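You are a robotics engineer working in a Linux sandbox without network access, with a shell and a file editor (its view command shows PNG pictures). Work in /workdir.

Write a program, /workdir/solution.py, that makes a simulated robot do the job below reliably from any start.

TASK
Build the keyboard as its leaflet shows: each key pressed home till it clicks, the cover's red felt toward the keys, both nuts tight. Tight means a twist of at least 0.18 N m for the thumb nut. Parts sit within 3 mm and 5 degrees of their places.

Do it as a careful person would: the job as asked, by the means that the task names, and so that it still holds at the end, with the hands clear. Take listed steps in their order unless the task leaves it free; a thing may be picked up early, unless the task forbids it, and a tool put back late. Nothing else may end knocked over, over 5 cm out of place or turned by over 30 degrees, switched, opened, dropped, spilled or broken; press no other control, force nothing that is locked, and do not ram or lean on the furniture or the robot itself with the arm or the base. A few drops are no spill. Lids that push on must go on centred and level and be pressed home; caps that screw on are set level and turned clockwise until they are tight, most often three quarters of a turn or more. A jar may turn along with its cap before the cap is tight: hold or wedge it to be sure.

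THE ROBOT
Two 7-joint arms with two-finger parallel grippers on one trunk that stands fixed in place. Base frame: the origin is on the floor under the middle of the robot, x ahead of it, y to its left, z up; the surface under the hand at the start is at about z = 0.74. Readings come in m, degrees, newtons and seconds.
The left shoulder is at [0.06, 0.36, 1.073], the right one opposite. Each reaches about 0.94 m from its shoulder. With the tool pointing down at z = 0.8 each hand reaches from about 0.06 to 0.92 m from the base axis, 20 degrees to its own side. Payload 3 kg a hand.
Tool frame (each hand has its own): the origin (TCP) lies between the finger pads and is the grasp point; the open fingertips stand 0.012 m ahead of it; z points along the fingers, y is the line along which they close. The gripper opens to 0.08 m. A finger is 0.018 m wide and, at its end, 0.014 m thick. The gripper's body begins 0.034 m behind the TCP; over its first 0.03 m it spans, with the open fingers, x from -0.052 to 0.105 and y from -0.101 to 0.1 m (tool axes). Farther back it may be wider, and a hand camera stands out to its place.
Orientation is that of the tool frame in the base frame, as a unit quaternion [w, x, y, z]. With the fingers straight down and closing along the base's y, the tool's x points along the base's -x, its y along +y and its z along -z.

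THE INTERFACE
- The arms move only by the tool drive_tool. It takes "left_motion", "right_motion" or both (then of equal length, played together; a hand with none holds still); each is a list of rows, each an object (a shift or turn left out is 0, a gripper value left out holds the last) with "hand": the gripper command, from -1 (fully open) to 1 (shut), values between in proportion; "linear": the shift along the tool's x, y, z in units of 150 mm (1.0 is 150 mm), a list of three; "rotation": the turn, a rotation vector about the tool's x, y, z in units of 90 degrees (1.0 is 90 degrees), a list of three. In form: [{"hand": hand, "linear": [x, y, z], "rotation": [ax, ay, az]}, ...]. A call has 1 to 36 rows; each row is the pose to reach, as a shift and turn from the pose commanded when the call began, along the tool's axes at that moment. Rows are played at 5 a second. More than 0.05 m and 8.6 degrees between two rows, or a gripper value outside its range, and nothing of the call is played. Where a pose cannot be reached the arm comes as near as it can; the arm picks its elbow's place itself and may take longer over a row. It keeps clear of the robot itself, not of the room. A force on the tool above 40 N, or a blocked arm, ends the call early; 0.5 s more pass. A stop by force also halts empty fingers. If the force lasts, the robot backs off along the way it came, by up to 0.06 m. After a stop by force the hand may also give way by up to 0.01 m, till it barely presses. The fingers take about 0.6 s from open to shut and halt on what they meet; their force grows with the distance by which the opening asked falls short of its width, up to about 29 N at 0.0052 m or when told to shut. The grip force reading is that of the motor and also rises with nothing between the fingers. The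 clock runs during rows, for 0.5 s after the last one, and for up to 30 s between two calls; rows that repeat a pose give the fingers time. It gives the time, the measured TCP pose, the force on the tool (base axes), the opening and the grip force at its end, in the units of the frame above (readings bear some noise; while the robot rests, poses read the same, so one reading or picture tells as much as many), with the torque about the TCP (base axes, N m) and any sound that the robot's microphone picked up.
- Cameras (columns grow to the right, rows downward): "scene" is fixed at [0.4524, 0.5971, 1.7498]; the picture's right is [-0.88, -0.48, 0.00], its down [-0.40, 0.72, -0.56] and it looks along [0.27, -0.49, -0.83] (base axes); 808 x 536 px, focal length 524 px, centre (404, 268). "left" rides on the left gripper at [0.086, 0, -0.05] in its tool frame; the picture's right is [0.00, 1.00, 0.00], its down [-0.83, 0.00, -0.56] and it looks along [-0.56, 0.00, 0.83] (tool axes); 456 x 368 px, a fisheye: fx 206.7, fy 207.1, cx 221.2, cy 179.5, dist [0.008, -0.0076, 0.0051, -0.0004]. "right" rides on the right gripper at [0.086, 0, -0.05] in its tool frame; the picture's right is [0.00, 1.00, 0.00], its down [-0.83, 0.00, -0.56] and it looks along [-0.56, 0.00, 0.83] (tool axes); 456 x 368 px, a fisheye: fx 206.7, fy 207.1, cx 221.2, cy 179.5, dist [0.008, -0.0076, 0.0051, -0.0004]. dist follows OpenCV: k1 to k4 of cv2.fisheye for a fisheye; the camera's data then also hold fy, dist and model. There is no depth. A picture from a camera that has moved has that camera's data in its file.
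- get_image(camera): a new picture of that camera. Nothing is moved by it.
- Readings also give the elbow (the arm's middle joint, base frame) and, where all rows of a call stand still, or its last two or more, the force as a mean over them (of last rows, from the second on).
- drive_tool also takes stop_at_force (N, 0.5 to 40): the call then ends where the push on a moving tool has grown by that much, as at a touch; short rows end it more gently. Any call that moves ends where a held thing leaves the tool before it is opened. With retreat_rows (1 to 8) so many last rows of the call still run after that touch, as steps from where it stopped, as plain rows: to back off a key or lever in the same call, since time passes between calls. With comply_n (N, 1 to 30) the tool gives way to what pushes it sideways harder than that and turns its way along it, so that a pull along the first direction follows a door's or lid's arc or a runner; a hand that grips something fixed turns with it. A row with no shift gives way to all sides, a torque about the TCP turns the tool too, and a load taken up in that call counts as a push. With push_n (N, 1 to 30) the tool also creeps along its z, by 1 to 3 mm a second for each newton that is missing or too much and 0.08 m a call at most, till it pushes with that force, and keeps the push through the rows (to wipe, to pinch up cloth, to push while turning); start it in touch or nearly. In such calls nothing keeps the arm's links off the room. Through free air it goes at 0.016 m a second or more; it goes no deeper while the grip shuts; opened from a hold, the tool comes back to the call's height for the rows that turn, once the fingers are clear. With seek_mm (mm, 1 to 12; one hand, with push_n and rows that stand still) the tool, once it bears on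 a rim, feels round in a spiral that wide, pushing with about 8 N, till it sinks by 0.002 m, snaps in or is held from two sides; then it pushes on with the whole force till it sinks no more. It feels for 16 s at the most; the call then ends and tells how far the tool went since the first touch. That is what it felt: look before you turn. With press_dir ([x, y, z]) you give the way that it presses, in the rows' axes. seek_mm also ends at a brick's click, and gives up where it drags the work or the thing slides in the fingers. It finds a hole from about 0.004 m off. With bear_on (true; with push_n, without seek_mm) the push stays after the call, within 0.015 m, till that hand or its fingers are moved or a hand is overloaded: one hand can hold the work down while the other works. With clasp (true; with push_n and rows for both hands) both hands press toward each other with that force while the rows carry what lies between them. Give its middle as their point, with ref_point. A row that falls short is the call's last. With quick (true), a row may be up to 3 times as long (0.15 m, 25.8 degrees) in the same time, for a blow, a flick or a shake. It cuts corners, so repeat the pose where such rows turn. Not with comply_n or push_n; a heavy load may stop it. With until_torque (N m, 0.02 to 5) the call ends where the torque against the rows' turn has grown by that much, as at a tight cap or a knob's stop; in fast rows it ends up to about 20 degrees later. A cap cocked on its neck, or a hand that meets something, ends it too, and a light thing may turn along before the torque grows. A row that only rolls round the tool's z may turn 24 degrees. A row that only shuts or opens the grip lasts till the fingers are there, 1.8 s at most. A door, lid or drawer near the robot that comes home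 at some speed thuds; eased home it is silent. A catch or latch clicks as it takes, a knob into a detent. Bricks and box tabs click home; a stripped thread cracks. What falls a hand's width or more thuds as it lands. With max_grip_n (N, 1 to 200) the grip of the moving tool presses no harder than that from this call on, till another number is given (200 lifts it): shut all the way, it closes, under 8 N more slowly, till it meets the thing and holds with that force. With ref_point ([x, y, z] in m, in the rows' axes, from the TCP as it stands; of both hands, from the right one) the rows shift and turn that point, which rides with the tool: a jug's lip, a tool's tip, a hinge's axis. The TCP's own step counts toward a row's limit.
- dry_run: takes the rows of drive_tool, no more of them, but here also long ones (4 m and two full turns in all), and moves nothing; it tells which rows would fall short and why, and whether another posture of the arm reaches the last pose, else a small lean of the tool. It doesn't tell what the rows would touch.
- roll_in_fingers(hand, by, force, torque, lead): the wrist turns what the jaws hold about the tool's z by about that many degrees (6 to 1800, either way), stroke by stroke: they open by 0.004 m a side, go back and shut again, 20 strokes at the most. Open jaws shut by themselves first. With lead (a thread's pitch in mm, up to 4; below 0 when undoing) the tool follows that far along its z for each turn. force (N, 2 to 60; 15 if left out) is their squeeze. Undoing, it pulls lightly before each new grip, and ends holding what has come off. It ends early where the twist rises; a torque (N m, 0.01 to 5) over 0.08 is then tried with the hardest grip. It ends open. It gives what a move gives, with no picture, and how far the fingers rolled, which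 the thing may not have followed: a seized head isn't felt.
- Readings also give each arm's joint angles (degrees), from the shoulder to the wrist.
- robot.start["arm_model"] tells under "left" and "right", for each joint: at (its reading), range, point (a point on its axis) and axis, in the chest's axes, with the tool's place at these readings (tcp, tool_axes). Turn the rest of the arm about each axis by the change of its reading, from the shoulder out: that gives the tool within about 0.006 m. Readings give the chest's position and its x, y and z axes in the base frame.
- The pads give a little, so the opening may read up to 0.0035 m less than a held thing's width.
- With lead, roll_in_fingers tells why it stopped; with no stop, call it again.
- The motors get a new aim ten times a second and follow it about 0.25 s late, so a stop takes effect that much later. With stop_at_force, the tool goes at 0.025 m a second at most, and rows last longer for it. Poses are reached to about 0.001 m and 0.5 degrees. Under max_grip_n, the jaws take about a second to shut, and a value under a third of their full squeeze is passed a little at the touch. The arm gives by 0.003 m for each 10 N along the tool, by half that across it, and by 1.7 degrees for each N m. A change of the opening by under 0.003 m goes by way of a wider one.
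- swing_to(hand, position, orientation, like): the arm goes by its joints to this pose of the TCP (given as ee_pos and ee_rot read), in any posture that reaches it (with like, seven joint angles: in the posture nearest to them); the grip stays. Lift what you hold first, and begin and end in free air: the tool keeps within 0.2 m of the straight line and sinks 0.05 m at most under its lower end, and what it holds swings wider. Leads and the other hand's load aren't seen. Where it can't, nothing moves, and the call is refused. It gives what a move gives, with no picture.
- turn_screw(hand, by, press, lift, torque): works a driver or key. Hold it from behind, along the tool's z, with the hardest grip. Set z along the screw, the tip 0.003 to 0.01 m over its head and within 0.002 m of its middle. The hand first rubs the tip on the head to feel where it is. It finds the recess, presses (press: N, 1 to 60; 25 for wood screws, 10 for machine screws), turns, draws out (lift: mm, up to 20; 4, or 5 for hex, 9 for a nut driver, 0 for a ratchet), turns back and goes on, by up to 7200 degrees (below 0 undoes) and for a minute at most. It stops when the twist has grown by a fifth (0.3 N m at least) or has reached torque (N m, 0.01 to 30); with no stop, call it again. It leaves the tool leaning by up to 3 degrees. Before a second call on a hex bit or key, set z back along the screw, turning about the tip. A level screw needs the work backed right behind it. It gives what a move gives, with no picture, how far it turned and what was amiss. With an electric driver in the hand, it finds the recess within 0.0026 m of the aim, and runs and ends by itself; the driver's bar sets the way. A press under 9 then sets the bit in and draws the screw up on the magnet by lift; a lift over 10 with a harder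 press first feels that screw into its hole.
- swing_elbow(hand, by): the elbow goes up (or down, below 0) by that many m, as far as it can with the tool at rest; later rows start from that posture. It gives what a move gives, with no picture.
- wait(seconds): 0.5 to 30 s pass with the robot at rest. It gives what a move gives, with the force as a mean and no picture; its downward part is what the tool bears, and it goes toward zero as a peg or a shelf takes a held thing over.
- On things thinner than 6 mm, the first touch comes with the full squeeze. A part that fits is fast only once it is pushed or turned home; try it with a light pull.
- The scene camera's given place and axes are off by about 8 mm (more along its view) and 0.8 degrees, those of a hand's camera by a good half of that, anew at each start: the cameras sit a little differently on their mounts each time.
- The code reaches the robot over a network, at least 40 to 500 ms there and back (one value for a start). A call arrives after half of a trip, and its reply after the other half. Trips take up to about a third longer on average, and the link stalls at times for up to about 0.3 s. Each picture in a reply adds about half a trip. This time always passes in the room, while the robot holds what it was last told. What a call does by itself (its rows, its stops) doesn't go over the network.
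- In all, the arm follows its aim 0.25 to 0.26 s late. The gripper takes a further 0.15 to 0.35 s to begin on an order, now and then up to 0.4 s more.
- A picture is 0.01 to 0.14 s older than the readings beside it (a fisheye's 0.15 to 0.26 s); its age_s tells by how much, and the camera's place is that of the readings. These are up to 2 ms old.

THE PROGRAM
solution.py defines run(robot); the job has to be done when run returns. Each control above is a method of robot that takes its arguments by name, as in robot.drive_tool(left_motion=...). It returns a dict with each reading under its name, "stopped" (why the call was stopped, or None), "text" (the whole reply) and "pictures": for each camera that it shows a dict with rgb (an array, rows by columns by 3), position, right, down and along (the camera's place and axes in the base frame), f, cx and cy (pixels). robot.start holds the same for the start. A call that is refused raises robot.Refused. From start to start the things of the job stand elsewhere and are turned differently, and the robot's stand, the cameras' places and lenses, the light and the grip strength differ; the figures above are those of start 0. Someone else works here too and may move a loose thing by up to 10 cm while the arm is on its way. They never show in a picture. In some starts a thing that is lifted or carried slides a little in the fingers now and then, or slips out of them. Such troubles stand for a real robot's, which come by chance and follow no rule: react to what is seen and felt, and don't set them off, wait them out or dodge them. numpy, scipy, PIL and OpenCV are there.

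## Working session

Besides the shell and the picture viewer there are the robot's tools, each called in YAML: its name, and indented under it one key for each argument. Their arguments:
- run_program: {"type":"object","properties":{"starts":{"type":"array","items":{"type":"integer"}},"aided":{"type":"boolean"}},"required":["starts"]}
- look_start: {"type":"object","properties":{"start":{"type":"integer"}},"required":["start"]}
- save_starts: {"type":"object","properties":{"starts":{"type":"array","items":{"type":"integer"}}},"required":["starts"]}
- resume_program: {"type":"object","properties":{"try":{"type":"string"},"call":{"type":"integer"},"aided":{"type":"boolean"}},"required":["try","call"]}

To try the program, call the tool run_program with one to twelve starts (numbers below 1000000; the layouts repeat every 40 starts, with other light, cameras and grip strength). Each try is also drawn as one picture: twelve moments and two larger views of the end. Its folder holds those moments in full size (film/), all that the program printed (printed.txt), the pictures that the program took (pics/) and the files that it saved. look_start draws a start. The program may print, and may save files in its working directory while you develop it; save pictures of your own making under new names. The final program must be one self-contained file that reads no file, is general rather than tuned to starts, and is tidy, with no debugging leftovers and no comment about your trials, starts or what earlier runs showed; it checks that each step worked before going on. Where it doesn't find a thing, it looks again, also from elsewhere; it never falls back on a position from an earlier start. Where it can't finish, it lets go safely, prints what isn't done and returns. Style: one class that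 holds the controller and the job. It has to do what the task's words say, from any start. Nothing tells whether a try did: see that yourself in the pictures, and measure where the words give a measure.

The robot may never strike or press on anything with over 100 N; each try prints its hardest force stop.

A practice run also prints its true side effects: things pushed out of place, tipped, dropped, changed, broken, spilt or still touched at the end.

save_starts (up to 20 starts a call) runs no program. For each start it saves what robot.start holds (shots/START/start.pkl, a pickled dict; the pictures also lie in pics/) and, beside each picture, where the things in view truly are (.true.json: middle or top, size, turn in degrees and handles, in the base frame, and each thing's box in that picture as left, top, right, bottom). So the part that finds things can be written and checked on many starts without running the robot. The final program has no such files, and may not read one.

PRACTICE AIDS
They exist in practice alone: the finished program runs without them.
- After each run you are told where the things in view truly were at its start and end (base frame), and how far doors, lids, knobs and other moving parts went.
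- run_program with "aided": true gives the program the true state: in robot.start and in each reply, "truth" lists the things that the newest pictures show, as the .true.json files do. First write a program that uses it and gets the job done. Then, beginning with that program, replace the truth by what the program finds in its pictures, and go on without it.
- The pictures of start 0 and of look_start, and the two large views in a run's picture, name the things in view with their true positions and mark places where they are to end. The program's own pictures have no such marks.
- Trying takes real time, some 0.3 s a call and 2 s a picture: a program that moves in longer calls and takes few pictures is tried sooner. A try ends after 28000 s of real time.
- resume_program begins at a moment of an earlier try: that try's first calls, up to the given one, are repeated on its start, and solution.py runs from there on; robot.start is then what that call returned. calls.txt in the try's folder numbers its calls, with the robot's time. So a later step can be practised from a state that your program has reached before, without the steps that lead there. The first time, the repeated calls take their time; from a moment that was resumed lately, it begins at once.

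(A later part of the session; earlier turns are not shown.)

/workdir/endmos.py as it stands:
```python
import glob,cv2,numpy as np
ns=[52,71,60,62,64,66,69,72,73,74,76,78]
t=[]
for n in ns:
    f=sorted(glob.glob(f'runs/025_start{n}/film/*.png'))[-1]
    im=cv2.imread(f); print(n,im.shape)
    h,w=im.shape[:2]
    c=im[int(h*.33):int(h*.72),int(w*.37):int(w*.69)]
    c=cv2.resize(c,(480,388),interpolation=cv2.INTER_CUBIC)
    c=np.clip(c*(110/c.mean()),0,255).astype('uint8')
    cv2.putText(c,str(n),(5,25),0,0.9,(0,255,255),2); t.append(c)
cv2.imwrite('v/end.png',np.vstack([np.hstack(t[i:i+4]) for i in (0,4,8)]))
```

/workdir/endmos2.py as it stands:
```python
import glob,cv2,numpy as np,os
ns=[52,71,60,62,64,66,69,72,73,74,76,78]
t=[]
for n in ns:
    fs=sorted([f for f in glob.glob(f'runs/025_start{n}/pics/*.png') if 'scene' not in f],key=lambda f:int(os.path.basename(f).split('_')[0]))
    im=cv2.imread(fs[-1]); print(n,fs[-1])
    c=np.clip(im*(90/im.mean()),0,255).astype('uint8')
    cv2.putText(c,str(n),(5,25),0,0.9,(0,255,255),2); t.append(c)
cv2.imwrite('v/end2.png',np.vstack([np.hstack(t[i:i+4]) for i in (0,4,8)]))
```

```bash
cd /workdir; sed -n 331,400p src/h_plan.py; sed -n 826,960p src/i_job.py
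```

```text
            if push.lift is not None:
                return True
    return False


def best_push(scene, name, pose, seat, direct=True):
    """The first of a few short pushes after which a part should be free to grip, or None."""
    kind, chart, waiting, tried = KINDS[name], scene.chart, [], list(scene.pushed_from)

    def offer(start, earlier):
        for push in pushes_of(chart, kind, start):
            depth, aside, _ = carry(inverse(chart.case), push.outcome[:3, 3])
            push.start, push.series = start, earlier + [push]
            push.rank = (sum(each.cost for each in push.series) + max(depth - 0.05, 0) / 0.023
                         + 1.5 * (depth > 0.09 and abs(aside - 0.02) < 0.15))
            waiting.append(push)

    offer(pose, [])
    while waiting and len(tried) < 150:
        waiting.sort(key=lambda push: -push.rank)
        push = waiting.pop()
        known = any(np.less(gap(push.outcome, other), (10 * MM, 6)).all() for other in tried)
        if known or not place_pusher(scene, kind, push.start, push):
            continue
        if jams(push, push.tool):
            push.may_jam, push.cost, push.rank = False, push.cost + 4, push.rank + 4
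            waiting.append(push)
            continue
        tried.append(push.outcome)
        outcome = settle(kind, push.outcome, chart.heights)
        if len(pick_options(scene, name, outcome, (0, 45, -45))) >= 4 and any(good_moves(scene, name, outcome, seat, direct)):
            return push.series[0]
        if len(push.series) < 4:
            offer(outcome, push.series)
    return None
            if move is None or move.goal is not None:
                raise Setback("no way to grip the nut on its stud")
            self.grip(part, move)
            part = self.screw_down(seat, max(part.pose[2, 3] - (self.case @ seat)[2, 3], 0))
        self.press_home(part, seat)

    # ------------------------------------------------------------ the job

    def next_part(self, name):
        """The loose part that is most likely of the named kind, looked at closely."""
        def doubt(part):
            margin = part.score - part.rivals[name].score if name in part.rivals else 0.3 * (part.name != name)
            trust = 0.1 + 0.9 * ramp(part.borne, 0.5, 0.8) if part.inspected else 0.1
            return (not part.perched, trust * margin + 0.001 * (part.name != name) + 0.03 * part.refusals.count(name),
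                    self.times_stuck(part), np.linalg.norm(part.pose[:3, 3] - self.case[:3, 3]))

        while True:
            parts = [part for part in self.loose if KINDS[part.name].family == KINDS[name].family]
            if not parts or (self.dropped and self.missing()[KINDS[self.dropped].family] > 0):
                raise Surprise(f"a {name} is missing")
            part = min(parts, key=doubt)
            if part.inspected:
                part.name, part.pose = name, part.rivals[name].pose if part.name != name else part.pose
                return part
            self.inspect(part)

    def hemmed_in(self):
        """The parts on the case, and those behind it that could not be fetched once the keys before them are in."""
        found = []
        for part in self.loose:
            if (part.perched or self.lies_behind(part)) and self.times_stuck(part) < 4:
                index = last_step(part.name)
                scene = Record(chart=self.chart(part, STEPS[:index]), thorough=False)
                if part.perched or not any(good_moves(scene, part.name, part.pose, self.case @ STEPS[index][1])):
                    found.append((part, self.case @ STEPS[index][1]))
        return found

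    def back_off(self, hand):
        """Takes a hand away from what it is close to, and sets a twisted arm straight."""
        chart, ways = self.chart(), (Z, unit(Z - self.bench[:3, 0]), unit(0.2 * Z - self.bench[:3, 0]))
        tools = np.array([shift(length * MM * way) @ self.tool(hand) for length in (0, 40, 80, 130) for way in ways])
        clear = np.flatnonzero(room(chart, tools, self.width(hand)) > 12 * MM)
        if len(clear) and clear[0]:
            self.glide(hand, tools[clear[0]])
        if abs(self.state[f"{hand}_joint angles"][4]) > 110:
            self.rise(hand, np.array([-0.08, 0, 0.12]))
            self.command(self.robot.swing_to, hand=hand, position=PARKED[hand][:3, 3].tolist(),
                         orientation=[0, 0, 1, 0], like=self.robot.start[f"{hand}_joint angles"])

    def recover(self, setback):
        """Gets back to a state from which the job can go on, with both hands empty."""
        for attempt in range(4):
            print(f"Setback: {setback}")
            try:
                if not attempt and not isinstance(setback, Surprise):
                    for hand in SIDE:
                        self.back_off(hand)
                    self.check_case()
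                if self.held and attempt < 2:
                    self.put_aside()
                elif self.held:
                    hand = self.held.hand
                    self.feel(hand, -0.12 * Z, 3)
                    self.let_go(10 * MM, self.tool(hand) @ self.held.pose, perched=True)
                for hand in SIDE:
                    self.back_off(hand)
                return self.look_for_missing(rounds=1)
            except Setback as another:
                setback = another

    def make_room(self):
        """Brings the parts that are hard to get at into the open before the case gets any fuller."""
        for attempt in range(min(24, 60 - self.clearing_moves)):
            parts = self.hemmed_in()
            if not parts:
                return
            part, seat = parts[attempt // 3 % len(parts)]
            self.clearing_moves += 1
            try:
                if not part.inspected:
                    self.inspect(part)
                self.carry_on(part, seat, direct=False)
                if self.knows(part):
                    self.inspect(part)
            except Setback as setback:
                self.recover(setback)

    def lies_over(self, part, seat):
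        offset = inverse(self.case @ seat) @ part.pose
        if part.name == "nut":
            return np.linalg.norm(offset[:2, 3]) < 3 * MM and angle(offset[:3, 2], Z) < 10
        return np.less(gap(offset, np.eye(4)), (5 * MM, 3)).all()

    def do_step(self, name, seat):
        """Brings a part of the named kind to its seat, over as many moves and setbacks as is reasonable."""
        self.unlatched, self.clicked = int(name.endswith("key")), False
        effort = tries_in_place = 0
        while effort < 32:
            effort += 1
            try:
                part = self.next_part(name)
                direct = part.handled or self.times_stuck(part) or not hard_to_tell(part)
                tries_in_place = (tries_in_place + 1) % 3 if self.lies_over(part, seat) else 0
                if tries_in_place:
                    self.finish_in_place(part, seat)
                elif self.carry_on(part, self.case @ seat, direct):
                    self.install(name, seat)
                else:
                    continue
                self.seated.append((name, seat))
                self.dropped = None
                return
            except Setback as setback:
                effort += 1
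                self.recover(setback)
        raise Setback(f"gave up on the {name}")

    def build(self):
        try:
            self.find_case()
            self.look_for_missing(rounds=3)
            if any(map(unsure, self.loose)):
                self.survey()
            for name, seat in STEPS:
                self.make_room()
                self.do_step(name, seat)
                self.latch_keys()
        except Setback as setback:
            print(f"Stopped: {setback}. Not done: {', '.join(name for name, _ in STEPS[len(self.seated):])}.")
        for hand in SIDE:
            try:
                self.park(hand)
            except Setback as setback:
                print(f"Setback: {setback}")
```

```bash
cd /workdir; export OMP_NUM_THREADS=1 OPENBLAS_NUM_THREADS=1; sleep 5; tail -n 2 /tmp/a.txt; diff core.py final_a.py; (timeout 150 python3 t24.py 2 6 9 10 11 15 > /tmp/a.txt 2>&1 &) ; timeout 150 python3 t24.py 17 18 19 28 8 37 > /tmp/b.txt 2>&1; sleep 8; cat /tmp/a.txt /tmp/b.txt; ls runs | sed 's/.*start//' | sort -n -u | tr '\n' ' '
```

```text
7 [white xy [176. 362.] yaw -90 tilt 0 E push(90,30,L0.0) push(98,140,L-0.1) push(98,90,L-0.1) drag(180,45,L-0.5) 2 tw -45 30s] b2 [nut xy [ 171. -250.] yaw 141 tilt 0 E push(-90,18,L0.0) 2 tw 0 2s]
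5 c2 [white xy [134.  98.] yaw 87 tilt 0 E DRAW 2 tw -60 1s] w3
1288,1291c1288,1289
<             # Fingers that come too much askew slip off a key's tail, and jam across what is wide.
<             twist = deep * (25 if place[0] > 40 * MM else 45 if width > 20 * MM else 60)
<             found.append((pose, width, cost, place, final, twist))
<     pose, width, cost, place, final, twist = map(np.array, zip(*found))
---
>             found.append((pose, width, cost, place, final, deep))
>     pose, width, cost, place, final, deep = map(np.array, zip(*found))
1295c1293
<                   most_twist=twist[keep])
---
>                   deep=deep[keep])
1334c1332
<         index = np.flatnonzero((abs(tools[:, 2, 1]) < 0.62) & steep & (grips.most_twist >= abs(twist)))
---
>         index = np.flatnonzero((abs(tools[:, 2, 1]) < 0.62) & steep & (grips.deep | (not twist)))
2 w2 w2 w4 w2t [black xy [ 127. -389.] yaw -1 tilt 90 E push(179,90,L-0.7) 2 tw 0 2s]
6 w2t w2 [black xy [167.  93.] yaw -97 tilt 0 E DRAW 2 tw 0 1s] b2
9 w2t b2
10 [white xy [144. 436.] yaw 87 tilt 8 E push(-101,90,L-0.1) 2 tw -60 2s] [black xy [169.  36.] yaw 83 tilt 0 E DRAW 2 tw 0 1s] [black xy [170. -90.] yaw -86 tilt 0 E DRAW 2 tw 0 1s]
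11 w2t w3 b2t b2t
15 w2t w2 w2
17 w2t w3
18 w2t w3 b2 [black xy [169. -69.] yaw -60 tilt 0 E DRAW 2 tw -45 1s]
19 w2 b2t b2 b2
28 w3 w3 b2t [nut xy [170. -35.] yaw -77 tilt 0 E DRAW 2 tw 0 1s] [nut xy [-168. -254.] yaw -121 tilt 59 E push(-90,18,L0.0) 2 tw 0 3s]
8 w3 w2 [black xy [159.  72.] yaw -105 tilt 0 E DRAW 2 tw 0 1s] b2
37 [white xy [135.  13.] yaw 80 tilt 0 E DRAW 2 tw -60 1s] [black xy [ 166. -110.] yaw 54 tilt 0 E DRAW 2 tw 45 1s]
0 1 2 3 4 5 6 7 8 9 10 11 12 13 14 15 16 17 18 19 21 23 25 27 28 30 31 35 37 39 52 60 62 64 66 67 69 71 72 73 74 76 78 79 
```

```bash
cd /workdir; export OMP_NUM_THREADS=1 OPENBLAS_NUM_THREADS=1; cp core.py solution.py; cp core.py final_b.py; cp -r src src_bak8; python3 -c "import solution; print(solution.run)"
```

```text
<function run at 0x7fa11abb6c00>
```

run_program:
  starts: [106,87,103,110,92,85,93,80,83,89,96,115]

```text
start 106: the program ran to its end; ended at 2524 s after 1454 calls; force stops 0; side effects: none; picture: runs/026_start106/film.png
truly, at the start (base frame, m): hinge cover middle [0.478, -0.062, 0.754], turned -49.0 degrees; white piano key middle [0.75, 0.339, 0.761], turned -92.0 degrees; white piano key middle [0.542, 0.284, 0.761], turned -103.0 degrees; white piano key middle [0.624, 0.47, 0.757], turned 139.0 degrees; white piano key middle [0.547, 0.187, 0.761], turned -155.0 degrees; white piano key middle [0.498, 0.457, 0.757], turned 54.0 degrees; white piano key middle [0.793, 0.293, 0.761], turned 88.0 degrees; white piano key middle [0.818, 0.088, 0.761], turned 178.0 degrees; white piano key middle [0.595, 0.339, 0.761], turned -92.0 degrees; black piano key middle [0.504, -0.21, 0.767], turned -53.0 degrees; black piano key middle [0.625, -0.356, 0.746], turned -91.0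 degrees; black piano key middle [0.561, -0.285, 0.767], turned -89.0 degrees; black piano key middle [0.618, -0.201, 0.767], turned -146.0 degrees; black piano key middle [0.802, -0.199, 0.767], turned 63.0 degrees; thumb nut middle [0.772, -0.134, 0.758], turned -45.0 degrees; thumb nut middle [0.721, -0.243, 0.758], turned 115.0 degrees
truly, at the end (base frame, m): hinge cover middle [0.698, 0.033, 0.79], turned -89.0 degrees; white piano key middle [0.627, 0.044, 0.775], turned -89.0 degrees; white piano key middle [0.627, 0.091, 0.775], turned -90.0 degrees; white piano key middle [0.628, -0.027, 0.775], turned -89.0 degrees; white piano key middle [0.627, 0.114, 0.775], turned -89.0 degrees; white piano key middle [0.628, -0.003, 0.775], turned -89.0 degrees; white piano key middle [0.628, 0.02, 0.775], turned -89.0 degrees; white piano key middle [0.627, 0.067, 0.775], turned -89.0 degrees; white piano key middle [0.628, -0.05, 0.775], turned -89.0 degrees; black piano key middle [0.649, 0.032, 0.781], turned -89.0 degrees; black piano key middle [0.649, 0.009, 0.781], turned -90.0 degrees; black piano key middle [0.648, 0.079, 0.781], turned -89.0 degrees; black piano key middle [0.648, 0.103, 0.781], turned -90.0 degrees; black piano key middle [0.649, -0.015, 0.781], turned -90.0 degrees; thumb nut middle [0.705, 0.103, 0.801], turned -21.0 degrees; thumb nut middle [0.706, -0.037, 0.801], turned 84.0 degrees
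Setback: the both-notch key sits too deep in the fingers

start 87: the program ran to its end; ended at 3535 s after 1852 calls; force stops 1, the hardest at 40 N; side effects: none; picture: runs/026_start87/film.png
truly, at the start (base frame, m): hinge cover middle [0.705, -0.17, 0.757], turned -88.0 degrees; white piano key middle [0.774, 0.342, 0.761], turned -82.0 degrees; white piano key middle [0.54, 0.226, 0.759], turned -95.0 degrees; white piano key middle [0.539, 0.437, 0.759], turned 143.0 degrees; white piano key middle [0.801, 0.504, 0.754], turned -90.0 degrees; white piano key middle [0.78, 0.399, 0.761], turned 96.0 degrees; white piano key middle [0.736, 0.269, 0.761], turned 80.0 degrees; white piano key middle [0.886, 0.441, 0.761], turned -180.0 degrees; white piano key middle [0.657, 0.537, 0.756], turned -169.0 degrees; black piano key middle [0.591, 0.155, 0.767], turned -42.0 degrees; black piano key middle [0.57, -0.009, 0.767], turned -160.0 degrees; black piano key middle [0.81, -0.17, 0.767], turned -86.0 degrees; black piano key middle [0.71, -0.32, 0.761], turned -149.0 degrees; black piano key middle [0.854, 0.021, 0.767], turned -120.0 degrees; thumb nut middle [0.881, -0.171, 0.758], turned 51.0 degrees; thumb nut middle [0.585, -0.135, 0.758], turned -168.0 degrees
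truly, at the end (base frame, m): hinge cover middle [0.745, 0.078, 0.79], turned -90.0 degrees; white piano key middle [0.676, 0.161, 0.775], turned -90.0 degrees; white piano key middle [0.675, 0.067, 0.775], turned -90.0 degrees; white piano key middle [0.675, 0.02, 0.775], turned -90.0 degrees; white piano key middle [0.675, 0.09, 0.775], turned -90.0 degrees; white piano key middle [0.675, 0.043, 0.775], turned -91.0 degrees; white piano key middle [0.676, 0.137, 0.775], turned -90.0 degrees; white piano key middle [0.675, 0.114, 0.775], turned -90.0 degrees; white piano key middle [0.675, -0.004, 0.775], turned -90.0 degrees; black piano key middle [0.696, 0.031, 0.781], turned -90.0 degrees; black piano key middle [0.697, 0.149, 0.781], turned -91.0 degrees; black piano key middle [0.697, 0.125, 0.781], turned -90.0 degrees; black piano key middle [0.697, 0.055, 0.781], turned -91.0 degrees; black piano key middle [0.697, 0.078, 0.781], turned -90.0 degrees; thumb nut middle [0.753, 0.008, 0.801], turned -168.0 degrees; thumb nut middle [0.754, 0.148, 0.801], turned -127.0 degrees
Setback: a both-notch key is not where it was
Setback: a black key is not where it was
Setback: the black key is no longer where it was
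Setback: the no-notch key does not click this way round
Setback: the hand touched something on its way to the black key
Setback: the black key left the fingers
Setback: the cover left the fingers
Setback: the cover left the fingers

start 103: the program ran to its end; ended at 2926 s after 1664 calls; force stops 0; side effects: none; picture: runs/026_start103/film.png
truly, at the start (base frame, m): hinge cover middle [0.578, -0.427, 0.757], turned 165.0 degrees; white piano key middle [0.506, 0.15, 0.761], turned -77.0 degrees; white piano key middle [0.505, 0.2, 0.761], turned 91.0 degrees; white piano key middle [0.653, 0.292, 0.761], turned 11.0 degrees; white piano key middle [0.832, 0.147, 0.761], turned -173.0 degrees; white piano key middle [0.529, 0.358, 0.749], turned 88.0 degrees; white piano key middle [0.787, 0.338, 0.761], turned 77.0 degrees; white piano key middle [0.784, -0.031, 0.761], turned 0.0 degrees; white piano key middle [0.545, -0.06, 0.761], turned -180.0 degrees; black piano key middle [0.778, -0.498, 0.755], turned 59.0 degrees; black piano key middle [0.517, -0.155, 0.767], turned 114.0 degrees; black piano key middle [0.806, -0.251, 0.767], turned -111.0 degrees; black piano key middle [0.517, -0.258, 0.767], turned -13.0 degrees; black piano key middle [0.798, -0.426, 0.767], turned -91.0 degrees; thumb nut middle [0.823, -0.359, 0.758], turned -119.0 degrees; thumb nut middle [0.672, -0.246, 0.758], turned 174.0 degrees
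truly, at the end (base frame, m): hinge cover middle [0.695, -0.074, 0.79], turned -91.0 degrees; white piano key middle [0.626, 0.01, 0.775], turned -91.0 degrees; white piano key middle [0.626, -0.014, 0.775], turned -91.0 degrees; white piano key middle [0.624, -0.131, 0.775], turned -91.0 degrees; white piano key middle [0.625, -0.061, 0.775], turned -91.0 degrees; white piano key middle [0.624, -0.084, 0.775], turned -91.0 degrees; white piano key middle [0.624, -0.108, 0.775], turned -91.0 degrees; white piano key middle [0.625, -0.037, 0.775], turned -91.0 degrees; white piano key middle [0.623, -0.155, 0.775], turned -90.0 degrees; black piano key middle [0.646, -0.097, 0.781], turned -91.0 degrees; black piano key middle [0.647, -0.003, 0.781], turned -91.0 degrees; black piano key middle [0.645, -0.12, 0.781], turned -91.0 degrees; black piano key middle [0.646, -0.073, 0.781], turned -91.0 degrees; black piano key middle [0.647, -0.026, 0.781], turned -91.0 degrees; thumb nut middle [0.701, -0.144, 0.801], turned -59.0 degrees; thumb nut middle [0.704, -0.004, 0.801], turned 140.0 degrees
Setback: the no-notch key has been moved
Setback: no way to get at the right-notch key
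Setback: no way to get at the right-notch key
Setback: no way to get at the right-notch key
Setback: a left-notch key is not where it was
Setback: the no-notch key does not click this way round
Setback: the nut does not get tight

start 110: the program ran to its end; ended at 2967 s after 1828 calls; force stops 0; side effects: none; picture: runs/026_start110/film.png
truly, at the start (base frame, m): hinge cover middle [0.552, -0.213, 0.757], turned -98.0 degrees; white piano key middle [0.636, 0.47, 0.751], turned -82.0 degrees; white piano key middle [0.757, 0.447, 0.761], turned 19.0 degrees; white piano key middle [0.681, 0.334, 0.761], turned 86.0 degrees; white piano key middle [0.645, 0.227, 0.761], turned -93.0 degrees; white piano key middle [0.848, 0.395, 0.761], turned -178.0 degrees; white piano key middle [0.795, 0.265, 0.761], turned -171.0 degrees; white piano key middle [0.857, 0.106, 0.761], turned 176.0 degrees; white piano key middle [0.517, 0.147, 0.757], turned 121.0 degrees; black piano key middle [0.852, -0.37, 0.751], turned 89.0 degrees; black piano key middle [0.804, -0.194, 0.767], turned 77.0 degrees; black piano key middle [0.697, -0.319, 0.767], turned -79.0 degrees; black piano key middle [0.859, -0.005, 0.767], turned 60.0 degrees; black piano key middle [0.73, -0.221, 0.767], turned 152.0 degrees; thumb nut middle [0.61, -0.032, 0.758], turned 85.0 degrees; thumb nut middle [0.74, -0.147, 0.758], turned -68.0 degrees
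truly, at the end (base frame, m): hinge cover middle [0.746, 0.03, 0.79], turned -89.0 degrees; white piano key middle [0.676, 0.041, 0.775], turned -89.0 degrees; white piano key middle [0.676, 0.018, 0.775], turned -90.0 degrees; white piano key middle [0.677, -0.029, 0.775], turned -90.0 degrees; white piano key middle [0.675, 0.111, 0.775], turned -89.0 degrees; white piano key middle [0.677, -0.006, 0.775], turned -89.0 degrees; white piano key middle [0.675, 0.088, 0.775], turned -89.0 degrees; white piano key middle [0.676, 0.065, 0.775], turned -90.0 degrees; white piano key middle [0.677, -0.053, 0.775], turned -89.0 degrees; black piano key middle [0.698, 0.006, 0.781], turned -90.0 degrees; black piano key middle [0.698, -0.017, 0.781], turned -89.0 degrees; black piano key middle [0.697, 0.077, 0.781], turned -89.0 degrees; black piano key middle [0.697, 0.1, 0.781], turned -89.0 degrees; black piano key middle [0.698, 0.03, 0.781], turned -90.0 degrees; thumb nut middle [0.755, -0.04, 0.801], turned 86.0 degrees; thumb nut middle [0.753, 0.1, 0.801], turned -152.0 degrees
Setback: the both-notch key sits too deep in the fingers
Setback: the no-notch key does not click this way round
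Setback: the fingers did not get the black key squarely
Setback: the right arm fell short
Setback: the right arm fell short

start 92: the program ran to its end; ended at 2434 s after 1464 calls; force stops 0; side effects: none; picture: runs/026_start92/film.png
truly, at the start (base frame, m): hinge cover middle [0.655, -0.32, 0.757], turned -88.0 degrees; white piano key middle [0.745, 0.372, 0.75], turned 13.0 degrees; white piano key middle [0.543, 0.153, 0.761], turned -94.0 degrees; white piano key middle [0.735, 0.279, 0.761], turned 116.0 degrees; white piano key middle [0.498, -0.083, 0.761], turned -30.0 degrees; white piano key middle [0.605, 0.386, 0.756], turned -26.0 degrees; white piano key middle [0.75, 0.183, 0.761], turned -88.0 degrees; white piano key middle [0.802, 0.006, 0.761], turned -2.0 degrees; white piano key middle [0.575, 0.269, 0.761], turned 125.0 degrees; black piano key middle [0.737, -0.283, 0.767], turned 76.0 degrees; black piano key middle [0.797, -0.158, 0.767], turned -39.0 degrees; black piano key middle [0.832, -0.427, 0.767], turned -165.0 degrees; black piano key middle [0.504, -0.393, 0.767], turned 104.0 degrees; black piano key middle [0.781, -0.456, 0.763], turned 21.0 degrees; thumb nut middle [0.716, -0.343, 0.758], turned 127.0 degrees; thumb nut middle [0.591, -0.231, 0.758], turned -136.0 degrees
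truly, at the end (base frame, m): hinge cover middle [0.698, -0.072, 0.79], turned -90.0 degrees; white piano key middle [0.628, -0.059, 0.775], turned -90.0 degrees; white piano key middle [0.628, -0.012, 0.775], turned -90.0 degrees; white piano key middle [0.628, -0.13, 0.775], turned -90.0 degrees; white piano key middle [0.628, 0.011, 0.775], turned -90.0 degrees; white piano key middle [0.628, -0.106, 0.775], turned -90.0 degrees; white piano key middle [0.628, -0.083, 0.775], turned -90.0 degrees; white piano key middle [0.628, -0.036, 0.775], turned -90.0 degrees; white piano key middle [0.628, -0.153, 0.775], turned -90.0 degrees; black piano key middle [0.65, -0.071, 0.781], turned -90.0 degrees; black piano key middle [0.65, 0.0, 0.781], turned -90.0 degrees; black piano key middle [0.65, -0.024, 0.781], turned -90.0 degrees; black piano key middle [0.649, -0.118, 0.781], turned -90.0 degrees; black piano key middle [0.649, -0.094, 0.781], turned -90.0 degrees; thumb nut middle [0.706, -0.141, 0.801], turned -54.0 degrees; thumb nut middle [0.706, -0.001, 0.801], turned 101.0 degrees
Setback: the right-notch key has been moved
Setback: the left-notch key sits too deep in the fingers
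Setback: the right-notch key is no longer where it was
Setback: the right-notch key is no longer where it was
Setback: the no-notch key does not click this way round
Setback: the nut left the fingers

start 85: the program ran to its end; ended at 2278 s after 1208 calls; force stops 0; side effects: none; picture: runs/026_start85/film.png
truly, at the start (base frame, m): hinge cover middle [0.495, -0.122, 0.755], turned 93.0 degrees; white piano key middle [0.794, 0.177, 0.761], turned -3.0 degrees; white piano key middle [0.453, 0.192, 0.756], turned 92.0 degrees; white piano key middle [0.595, 0.445, 0.761], turned -87.0 degrees; white piano key middle [0.522, 0.28, 0.761], turned -167.0 degrees; white piano key middle [0.573, 0.558, 0.75], turned 75.0 degrees; white piano key middle [0.713, 0.519, 0.757], turned 176.0 degrees; white piano key middle [0.737, 0.34, 0.761], turned 147.0 degrees; white piano key middle [0.617, 0.336, 0.761], turned 174.0 degrees; black piano key middle [0.56, -0.238, 0.767], turned -166.0 degrees; black piano key middle [0.597, -0.076, 0.767], turned -44.0 degrees; black piano key middle [0.775, -0.189, 0.767], turned 92.0 degrees; black piano key middle [0.675, -0.336, 0.755], turned -68.0 degrees; black piano key middle [0.797, -0.339, 0.755], turned -94.0 degrees; thumb nut middle [0.681, -0.209, 0.758], turned 125.0 degrees; thumb nut middle [0.792, 0.023, 0.758], turned 103.0 degrees
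truly, at the end (base frame, m): hinge cover middle [0.692, 0.08, 0.79], turned -89.0 degrees; white piano key middle [0.622, 0.162, 0.775], turned -90.0 degrees; white piano key middle [0.622, 0.138, 0.775], turned -90.0 degrees; white piano key middle [0.623, 0.021, 0.775], turned -89.0 degrees; white piano key middle [0.622, 0.091, 0.775], turned -89.0 degrees; white piano key middle [0.623, 0.044, 0.775], turned -89.0 degrees; white piano key middle [0.623, 0.068, 0.775], turned -89.0 degrees; white piano key middle [0.622, 0.115, 0.775], turned -90.0 degrees; white piano key middle [0.623, -0.003, 0.775], turned -89.0 degrees; black piano key middle [0.644, 0.032, 0.781], turned -89.0 degrees; black piano key middle [0.643, 0.15, 0.781], turned -90.0 degrees; black piano key middle [0.644, 0.079, 0.781], turned -90.0 degrees; black piano key middle [0.644, 0.126, 0.781], turned -90.0 degrees; black piano key middle [0.644, 0.056, 0.781], turned -89.0 degrees; thumb nut middle [0.701, 0.01, 0.801], turned -100.0 degrees; thumb nut middle [0.7, 0.15, 0.801], turned 73.0 degrees
Setback: a no-notch key is not where it was
Setback: the no-notch key does not click this way round

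start 93: the program ran to its end; ended at 2070 s after 1241 calls; force stops 0; side effects: none; picture: runs/026_start93/film.png
truly, at the start (base frame, m): hinge cover middle [0.659, -0.326, 0.757], turned -81.0 degrees; white piano key middle [0.721, 0.325, 0.761], turned -20.0 degrees; white piano key middle [0.595, 0.233, 0.761], turned -88.0 degrees; white piano key middle [0.504, 0.184, 0.761], turned 95.0 degrees; white piano key middle [0.515, -0.073, 0.761], turned -79.0 degrees; white piano key middle [0.613, 0.449, 0.749], turned 40.0 degrees; white piano key middle [0.784, 0.266, 0.761], turned -179.0 degrees; white piano key middle [0.486, 0.326, 0.758], turned 153.0 degrees; white piano key middle [0.502, 0.08, 0.761], turned 110.0 degrees; black piano key middle [0.818, -0.017, 0.767], turned -47.0 degrees; black piano key middle [0.836, -0.397, 0.765], turned -163.0 degrees; black piano key middle [0.808, -0.099, 0.767], turned -20.0 degrees; black piano key middle [0.476, -0.332, 0.762], turned 131.0 degrees; black piano key middle [0.776, -0.367, 0.767], turned 143.0 degrees; thumb nut middle [0.436, -0.13, 0.746], turned -165.0 degrees; thumb nut middle [0.56, -0.403, 0.752], turned -139.0 degrees
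truly, at the end (base frame, m): hinge cover middle [0.729, -0.022, 0.79], turned -90.0 degrees; white piano key middle [0.659, -0.01, 0.775], turned -90.0 degrees; white piano key middle [0.659, 0.037, 0.775], turned -90.0 degrees; white piano key middle [0.659, 0.014, 0.775], turned -90.0 degrees; white piano key middle [0.659, 0.061, 0.775], turned -90.0 degrees; white piano key middle [0.659, -0.057, 0.775], turned -90.0 degrees; white piano key middle [0.659, -0.033, 0.775], turned -90.0 degrees; white piano key middle [0.659, -0.08, 0.775], turned -90.0 degrees; white piano key middle [0.659, -0.104, 0.775], turned -90.0 degrees; black piano key middle [0.68, -0.022, 0.781], turned -89.0 degrees; black piano key middle [0.68, -0.045, 0.781], turned -89.0 degrees; black piano key middle [0.68, 0.049, 0.781], turned -90.0 degrees; black piano key middle [0.68, -0.069, 0.781], turned -90.0 degrees; black piano key middle [0.68, 0.025, 0.781], turned -89.0 degrees; thumb nut middle [0.737, 0.048, 0.801], turned 64.0 degrees; thumb nut middle [0.737, -0.092, 0.801], turned -58.0 degrees
Setback: the hand touched something on its way to the black key

start 80: the program ran to its end; ended at 2256 s after 1341 calls; force stops 0; side effects: none; picture: runs/026_start80/film.png
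truly, at the start (base frame, m): hinge cover middle [0.688, -0.485, 0.751], turned -163.0 degrees; white piano key middle [0.801, 0.379, 0.756], turned 44.0 degrees; white piano key middle [0.624, 0.381, 0.749], turned 126.0 degrees; white piano key middle [0.645, 0.295, 0.761], turned -87.0 degrees; white piano key middle [0.793, 0.128, 0.761], turned -99.0 degrees; white piano key middle [0.52, 0.212, 0.756], turned 47.0 degrees; white piano key middle [0.8, 0.234, 0.761], turned -72.0 degrees; white piano key middle [0.855, -0.054, 0.761], turned -170.0 degrees; white piano key middle [0.661, 0.164, 0.761], turned 174.0 degrees; black piano key middle [0.785, -0.382, 0.767], turned -130.0 degrees; black piano key middle [0.583, -0.075, 0.767], turned -176.0 degrees; black piano key middle [0.727, -0.261, 0.767], turned -85.0 degrees; black piano key middle [0.581, -0.202, 0.767], turned -27.0 degrees; black piano key middle [0.858, -0.436, 0.767], turned 27.0 degrees; thumb nut middle [0.88, -0.188, 0.758], turned -55.0 degrees; thumb nut middle [0.584, -0.384, 0.758], turned -10.0 degrees
truly, at the end (base frame, m): hinge cover middle [0.744, -0.074, 0.79], turned -91.0 degrees; white piano key middle [0.674, -0.062, 0.775], turned -91.0 degrees; white piano key middle [0.673, -0.109, 0.775], turned -91.0 degrees; white piano key middle [0.673, -0.132, 0.775], turned -91.0 degrees; white piano key middle [0.675, 0.009, 0.775], turned -91.0 degrees; white piano key middle [0.675, -0.015, 0.775], turned -91.0 degrees; white piano key middle [0.674, -0.085, 0.775], turned -91.0 degrees; white piano key middle [0.674, -0.038, 0.775], turned -91.0 degrees; white piano key middle [0.672, -0.156, 0.775], turned -91.0 degrees; black piano key middle [0.696, -0.027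, 0.781], turned -91.0 degrees; black piano key middle [0.697, -0.004, 0.781], turned -91.0 degrees; black piano key middle [0.694, -0.121, 0.781], turned -91.0 degrees; black piano key middle [0.695, -0.074, 0.781], turned -91.0 degrees; black piano key middle [0.695, -0.098, 0.781], turned -92.0 degrees; thumb nut middle [0.753, -0.005, 0.801], turned -126.0 degrees; thumb nut middle [0.751, -0.145, 0.801], turned -161.0 degrees
Setback: the both-notch key sits too deep in the fingers
Setback: the both-notch key sits too deep in the fingers
Setback: the no-notch key does not click this way round
Setback: the no-notch key does not go into its place
Setback: the no-notch key left the fingers

start 83: the program ran to its end; ended at 1594 s after 990 calls; force stops 0; side effects: none; picture: runs/026_start83/film.png
truly, at the start (base frame, m): hinge cover middle [0.497, -0.12, 0.757], turned 2.0 degrees; white piano key middle [0.741, 0.492, 0.749], turned 125.0 degrees; white piano key middle [0.487, 0.33, 0.759], turned -84.0 degrees; white piano key middle [0.567, 0.472, 0.757], turned -31.0 degrees; white piano key middle [0.595, 0.227, 0.761], turned -93.0 degrees; white piano key middle [0.75, 0.395, 0.761], turned -87.0 degrees; white piano key middle [0.801, 0.303, 0.761], turned 124.0 degrees; white piano key middle [0.75, 0.227, 0.761], turned -93.0 degrees; white piano key middle [0.523, 0.09, 0.761], turned -23.0 degrees; black piano key middle [0.78, -0.247, 0.767], turned 144.0 degrees; black piano key middle [0.737, -0.376, 0.755], turned 124.0 degrees; black piano key middle [0.564, -0.215, 0.767], turned 95.0 degrees; black piano key middle [0.796, -0.066, 0.767], turned 19.0 degrees; black piano key middle [0.76, -0.31, 0.767], turned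 -88.0 degrees; thumb nut middle [0.525, -0.042, 0.758], turned -137.0 degrees; thumb nut middle [0.643, -0.383, 0.746], turned -138.0 degrees
truly, at the end (base frame, m): hinge cover middle [0.731, 0.027, 0.79], turned -90.0 degrees; white piano key middle [0.66, 0.039, 0.775], turned -90.0 degrees; white piano key middle [0.66, 0.015, 0.775], turned -90.0 degrees; white piano key middle [0.66, -0.032, 0.775], turned -90.0 degrees; white piano key middle [0.661, 0.109, 0.775], turned -91.0 degrees; white piano key middle [0.66, -0.008, 0.775], turned -90.0 degrees; white piano key middle [0.661, 0.086, 0.775], turned -90.0 degrees; white piano key middle [0.66, 0.062, 0.775], turned -91.0 degrees; white piano key middle [0.659, -0.055, 0.775], turned -91.0 degrees; black piano key middle [0.681, -0.02, 0.781], turned -91.0 degrees; black piano key middle [0.681, 0.004, 0.781], turned -90.0 degrees; black piano key middle [0.682, 0.027, 0.781], turned -90.0 degrees; black piano key middle [0.682, 0.098, 0.781], turned -90.0 degrees; black piano key middle [0.682, 0.074, 0.781], turned -90.0 degrees; thumb nut middle [0.739, 0.097, 0.801], turned 178.0 degrees; thumb nut middle [0.738, -0.043, 0.801], turned 126.0 degrees
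Setback: the left-notch key has been moved
Setback: the black key left the fingers
Setback: the hand touched something on its way to the black key

start 89: the program ran to its end; ended at 2551 s after 1560 calls; force stops 0; side effects: none; picture: runs/026_start89/film.png
truly, at the start (base frame, m): hinge cover middle [0.655, -0.17, 0.757], turned -88.0 degrees; white piano key middle [0.639, 0.361, 0.761], turned 42.0 degrees; white piano key middle [0.607, 0.509, 0.749], turned 94.0 degrees; white piano key middle [0.77, 0.323, 0.761], turned -64.0 degrees; white piano key middle [0.595, 0.277, 0.761], turned -93.0 degrees; white piano key middle [0.75, 0.445, 0.761], turned -87.0 degrees; white piano key middle [0.805, 0.181, 0.761], turned 19.0 degrees; white piano key middle [0.782, 0.49, 0.761], turned -92.0 degrees; white piano key middle [0.467, 0.271, 0.756], turned -127.0 degrees; black piano key middle [0.493, -0.227, 0.765], turned 97.0 degrees; black piano key middle [0.794, -0.344, 0.755], turned -122.0 degrees; black piano key middle [0.742, -0.109, 0.767], turned 69.0 degrees; black piano key middle [0.831, -0.105, 0.767], turned 15.0 degrees; black piano key middle [0.523, -0.139, 0.767], turned 170.0 degrees; thumb nut middle [0.436, 0.159, 0.746], turned -56.0 degrees; thumb nut middle [0.805, -0.033, 0.758], turned -77.0 degrees
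truly, at the end (base frame, m): hinge cover middle [0.695, 0.08, 0.79], turned -90.0 degrees; white piano key middle [0.625, 0.091, 0.775], turned -90.0 degrees; white piano key middle [0.625, 0.044, 0.775], turned -90.0 degrees; white piano key middle [0.625, 0.114, 0.775], turned -90.0 degrees; white piano key middle [0.625, 0.161, 0.775], turned -90.0 degrees; white piano key middle [0.625, 0.067, 0.775], turned -90.0 degrees; white piano key middle [0.625, 0.138, 0.775], turned -89.0 degrees; white piano key middle [0.626, 0.02, 0.775], turned -89.0 degrees; white piano key middle [0.626, -0.003, 0.775], turned -90.0 degrees; black piano key middle [0.647, 0.126, 0.781], turned -90.0 degrees; black piano key middle [0.647, 0.056, 0.781], turned -90.0 degrees; black piano key middle [0.646, 0.15, 0.781], turned -90.0 degrees; black piano key middle [0.647, 0.079, 0.781], turned -90.0 degrees; black piano key middle [0.647, 0.032, 0.781], turned -89.0 degrees; thumb nut middle [0.703, 0.149, 0.801], turned -68.0 degrees; thumb nut middle [0.704, 0.009, 0.801], turned -79.0 degrees
Setback: the black key left the fingers
Setback: the black key is no longer where it was
Setback: the black key does not go into its place
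Setback: the nut left the fingers
Setback: the left arm was stopped on its way
Setback: the nut is no longer where it was

start 96: the program ran to its end; ended at 2002 s after 1245 calls; force stops 0; side effects: none; picture: runs/026_start96/film.png
truly, at the start (base frame, m): hinge cover middle [0.705, -0.27, 0.757], turned -88.0 degrees; white piano key middle [0.8, 0.289, 0.761], turned -92.0 degrees; white piano key middle [0.533, 0.194, 0.749], turned -176.0 degrees; white piano key middle [0.669, 0.367, 0.761], turned 106.0 degrees; white piano key middle [0.604, 0.048, 0.761], turned 169.0 degrees; white piano key middle [0.851, 0.403, 0.758], turned 57.0 degrees; white piano key middle [0.814, 0.193, 0.761], turned -102.0 degrees; white piano key middle [0.615, 0.21, 0.761], turned 42.0 degrees; white piano key middle [0.713, 0.223, 0.761], turned 178.0 degrees; black piano key middle [0.547, -0.268, 0.766], turned -116.0 degrees; black piano key middle [0.587, -0.373, 0.767], turned 83.0 degrees; black piano key middle [0.883, -0.258, 0.767], turned 171.0 degrees; black piano key middle [0.816, -0.405, 0.763], turned -47.0 degrees; black piano key middle [0.716, -0.424, 0.755], turned 128.0 degrees; thumb nut middle [0.863, -0.187, 0.758], turned -41.0 degrees; thumb nut middle [0.56, -0.157, 0.758], turned -171.0 degrees
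truly, at the end (base frame, m): hinge cover middle [0.781, -0.023, 0.79], turned -89.0 degrees; white piano key middle [0.71, -0.012, 0.775], turned -89.0 degrees; white piano key middle [0.711, -0.036, 0.775], turned -89.0 degrees; white piano key middle [0.711, -0.083, 0.775], turned -89.0 degrees; white piano key middle [0.709, 0.058, 0.775], turned -89.0 degrees; white piano key middle [0.711, -0.059, 0.775], turned -89.0 degrees; white piano key middle [0.71, 0.035, 0.775], turned -89.0 degrees; white piano key middle [0.71, 0.011, 0.775], turned -89.0 degrees; white piano key middle [0.711, -0.106, 0.775], turned -89.0 degrees; black piano key middle [0.732, -0.024, 0.781], turned -89.0 degrees; black piano key middle [0.733, -0.071, 0.781], turned -89.0 degrees; black piano key middle [0.731, 0.047, 0.781], turned -89.0 degrees; black piano key middle [0.731, 0.023, 0.781], turned -89.0 degrees; black piano key middle [0.732, -0.047, 0.781], turned -89.0 degrees; thumb nut middle [0.789, -0.093, 0.801], turned -29.0 degrees; thumb nut middle [0.788, 0.047, 0.801], turned -146.0 degrees
Setback: the hand touched something on its way to the black key
Setback: the hand touched something on its way to the black key
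Setback: the hand touched something on its way to the black key
Setback: the hand touched something on its way to the black key
Setback: the hand touched something on its way to the black key

start 115: the program ran to its end; ended at 2341 s after 1236 calls; force stops 0; side effects: none; picture: runs/026_start115/film.png
truly, at the start (base frame, m): hinge cover middle [0.618, -0.345, 0.756], turned 30.0 degrees; white piano key middle [0.8, 0.339, 0.761], turned -92.0 degrees; white piano key middle [0.645, 0.283, 0.761], turned -88.0 degrees; white piano key middle [0.645, 0.395, 0.761], turned -87.0 degrees; white piano key middle [0.637, 0.472, 0.756], turned 126.0 degrees; white piano key middle [0.8, 0.395, 0.761], turned -87.0 degrees; white piano key middle [0.804, 0.475, 0.75], turned 12.0 degrees; white piano key middle [0.531, 0.261, 0.749], turned 6.0 degrees; white piano key middle [0.83, 0.28, 0.761], turned 75.0 degrees; black piano key middle [0.539, -0.098, 0.764], turned -128.0 degrees; black piano key middle [0.65, -0.14, 0.767], turned 100.0 degrees; black piano key middle [0.61, -0.004, 0.767], turned 176.0 degrees; black piano key middle [0.864, -0.063, 0.767], turned -108.0 degrees; black piano key middle [0.869, -0.36, 0.746], turned 103.0 degrees; thumb nut middle [0.702, -0.212, 0.758], turned 125.0 degrees; thumb nut middle [0.741, -0.153, 0.758], turned -3.0 degrees
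truly, at the end (base frame, m): hinge cover middle [0.778, 0.025, 0.79], turned -91.0 degrees; white piano key middle [0.71, 0.109, 0.775], turned -91.0 degrees; white piano key middle [0.709, 0.086, 0.775], turned -91.0 degrees; white piano key middle [0.707, -0.032, 0.775], turned -91.0 degrees; white piano key middle [0.708, 0.039, 0.775], turned -91.0 degrees; white piano key middle [0.708, 0.015, 0.775], turned -91.0 degrees; white piano key middle [0.707, -0.008, 0.775], turned -91.0 degrees; white piano key middle [0.709, 0.062, 0.775], turned -91.0 degrees; white piano key middle [0.706, -0.055, 0.775], turned -91.0 degrees; black piano key middle [0.73, 0.073, 0.781], turned -91.0 degrees; black piano key middle [0.728, -0.02, 0.781], turned -91.0 degrees; black piano key middle [0.731, 0.097, 0.781], turned -91.0 degrees; black piano key middle [0.729, 0.026, 0.781], turned -91.0 degrees; black piano key middle [0.729, 0.003, 0.781], turned -91.0 degrees; thumb nut middle [0.784, -0.045, 0.801], turned -8.0 degrees; thumb nut middle [0.787, 0.095, 0.801], turned -69.0 degrees
Setback: the no-notch key does not click this way round
```

```bash
cd /workdir; sed -i 's/^ns=.*/ns=[106,87,103,110,92,85,93,80,83,89,96,115]/; s/025_start/026_start/' endmos.py endmos2.py; python3 endmos.py >/dev/null; python3 endmos2.py; cmp solution.py runs/026_start103/solution.py && echo same; grep -v "drive_tool$\|get_image$" runs/026_start87/calls.txt | head -20; echo; grep -n "get_image" runs/026_start103/calls.txt | tail -40 | tr '\n' ';'; tail -n 2 runs/026_start103/calls.txt; grep -n "TIGHT\b\|THREAD_TURNS" solution.py | head -3; grep -n "def press_home" -A42 solution.py
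```

```text
106 runs/026_start106/pics/1417_right.png
87 runs/026_start87/pics/1826_right.png
103 runs/026_start103/pics/1701_right.png
110 runs/026_start110/pics/1797_right.png
92 runs/026_start92/pics/1440_right.png
85 runs/026_start85/pics/1177_right.png
93 runs/026_start93/pics/1207_right.png
80 runs/026_start80/pics/1312_right.png
83 runs/026_start83/pics/955_right.png
89 runs/026_start89/pics/1537_right.png
96 runs/026_start96/pics/1201_right.png
115 runs/026_start115/pics/1189_right.png
same
1 1.1 s wait
3 3.2 s wait
6 7.7 s dry_run
8 11.8 s wait
10 13.5 s dry_run
12 17.6 s wait
14 19.3 s dry_run
16 22.7 s wait
19 27.8 s dry_run
21 33.5 s wait
23 35.2 s dry_run
25 39.3 s wait
27 40.8 s dry_run
29 44.3 s wait
32 50.9 s dry_run
34 55.8 s wait
36 56.5 s dry_run
38 60.0 s wait
40 60.7 s dry_run
42 64.1 s wait

1022:1022 1673.8 s get_image;1030:1030 1686.1 s get_image;1035:1035 1694.0 s get_image;1061:1061 1743.6 s get_image;1065:1065 1746.8 s get_image;1072:1072 1759.2 s get_image;1083:1083 1774.1 s get_image;1088:1088 1781.2 s get_image;1111:1111 1821.9 s get_image;1119:1119 1833.6 s get_image;1124:1124 1841.8 s get_image;1140:1140 1874.2 s get_image;1144:1144 1877.6 s get_image;1149:1149 1891.1 s get_image;1155:1155 1901.4 s get_image;1161:1161 1913.0 s get_image;1188:1188 1958.5 s get_image;1192:1192 1961.8 s get_image;1196:1196 1967.3 s get_image;1203:1203 1978.3 s get_image;1208:1208 1986.6 s get_image;1225:1225 2020.1 s get_image;1231:1231 2026.8 s get_image;1235:1235 2032.8 s get_image;1243:1243 2044.5 s get_image;1246:1246 2048.6 s get_image;1258:1258 2065.2 s get_image;1267:1267 2078.9 s get_image;1362:1362 2267.0 s get_image;1371:1371 2279.5 s get_image;1374:1374 2284.4 s get_image;1383:1383 2297.3 s get_image;1392:1392 2310.4 s get_image;1605:1605 2817.7 s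 get_image;1609:1609 2821.3 s get_image;1613:1613 2826.7 s get_image;1617:1617 2830.3 s get_image;1621:1621 2838.0 s get_image;1625:1625 2842.8 s get_image;1629:1629 2858.5 s get_image;1663 2922.1 s drive_tool
1664 2925.6 s drive_tool
1618:THREAD_PITCH, THREAD_TURNS, TIGHT, NUT_PLAY = 0.9 * MM, 6.5, 0.28, 16 * MM
2397:                growth = max(TIGHT - self.state[f"{hand}_moment"][2], 0.1)
2403:            firm = stopped or turned > THREAD_TURNS * 360
2335:    def press_home(self, part, seat):
2336-        """Presses a part that lies on its seat, and makes sure that it is all the way down."""
2337-        part.inspected, height = False, self.press(part.name, seat, 7)
2338-        if HOME < height < 4 * MM:
2339-            height = self.press(part.name, seat, 15)
2340-        if abs(height) > (NUT_HOME if part.name == "nut" else HOME):
2341-            part.pose = shift(np.clip(height, 0, 12 * MM) * Z) @ self.case @ seat
2342-            raise Setback(f"the {part.name} is not home")
2343-        if part.name == "no-notch key" and not self.clicked:
2344-            self.press(part.name, seat, 15)
2345-        if part.name == "no-notch key" and not self.clicked:
2346-            part.pose, part.inspected = self.case @ seat @ turn(Z, 180), True
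2347-            raise Setback(f"the {part.name} does not click this way round")
2348-        self.forget(part)
2349-
2350-    def latch_keys(self):
2351-        """Presses the keys again, the latest first, while one has not clicked or has popped up again."""
2352-        for name, seat in self.seated[::-1]:
2353-            if self.unlatched and name.endswith("key"):
2354-                self.press(name, seat, 15)
2355-        if self.unlatched:
2356-            print("A key is down but was not heard to click.")
2357-        self.unlatched = 0
2358-
2359-    def turning_range(self, hand, axis):
2360-        """How far the tool can go round a stud from where it is: clockwise and back, in degrees."""
2361-        chart, tool, limits = self.chart(), self.tool(hand), []
2362-        for way in (-1, 1):
2363-            spins = way * np.arange(0, 331, 10)
2364-            tools = np.array([shift(axis) @ turn(Z, spin) @ shift(-axis) @ tool for spin in spins])
2365-            good = (arm_strain(hand, tools) < np.inf) & (abs(wrist_roll(hand, tools)) < 125)
2366-            good &= room(chart, tools, self.held.width + NUT_PLAY + MM) > 0
2367-            limits.append(spins[max(np.argmin(np.append(good[1:], False)), 0)])
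2368-        return limits
2369-
2370-    def swing(self, hand, axis, degrees, pace, lead=0.0, **options):
2371-        """Turns the tool about an upright axis, pace degrees a row; says whether it was stopped."""
2372-        spins = np.linspace(0, degrees, 2 + int(abs(degrees) / pace))[1:]
2373-        poses = [shift(axis + lead * spin / 360 * Z) @ turn(Z, spin) @ shift(-axis) @ self.tool(hand) for spin in spins]
2374-        return self.drive(hand, self.rows(hand, poses + poses[-1:]), **options)
2375-
2376-    def screw_down(self, seat, travel):
2377-        """Turns the held nut clockwise, stroke by stroke, till it is tight; it has about travel to go down.
```

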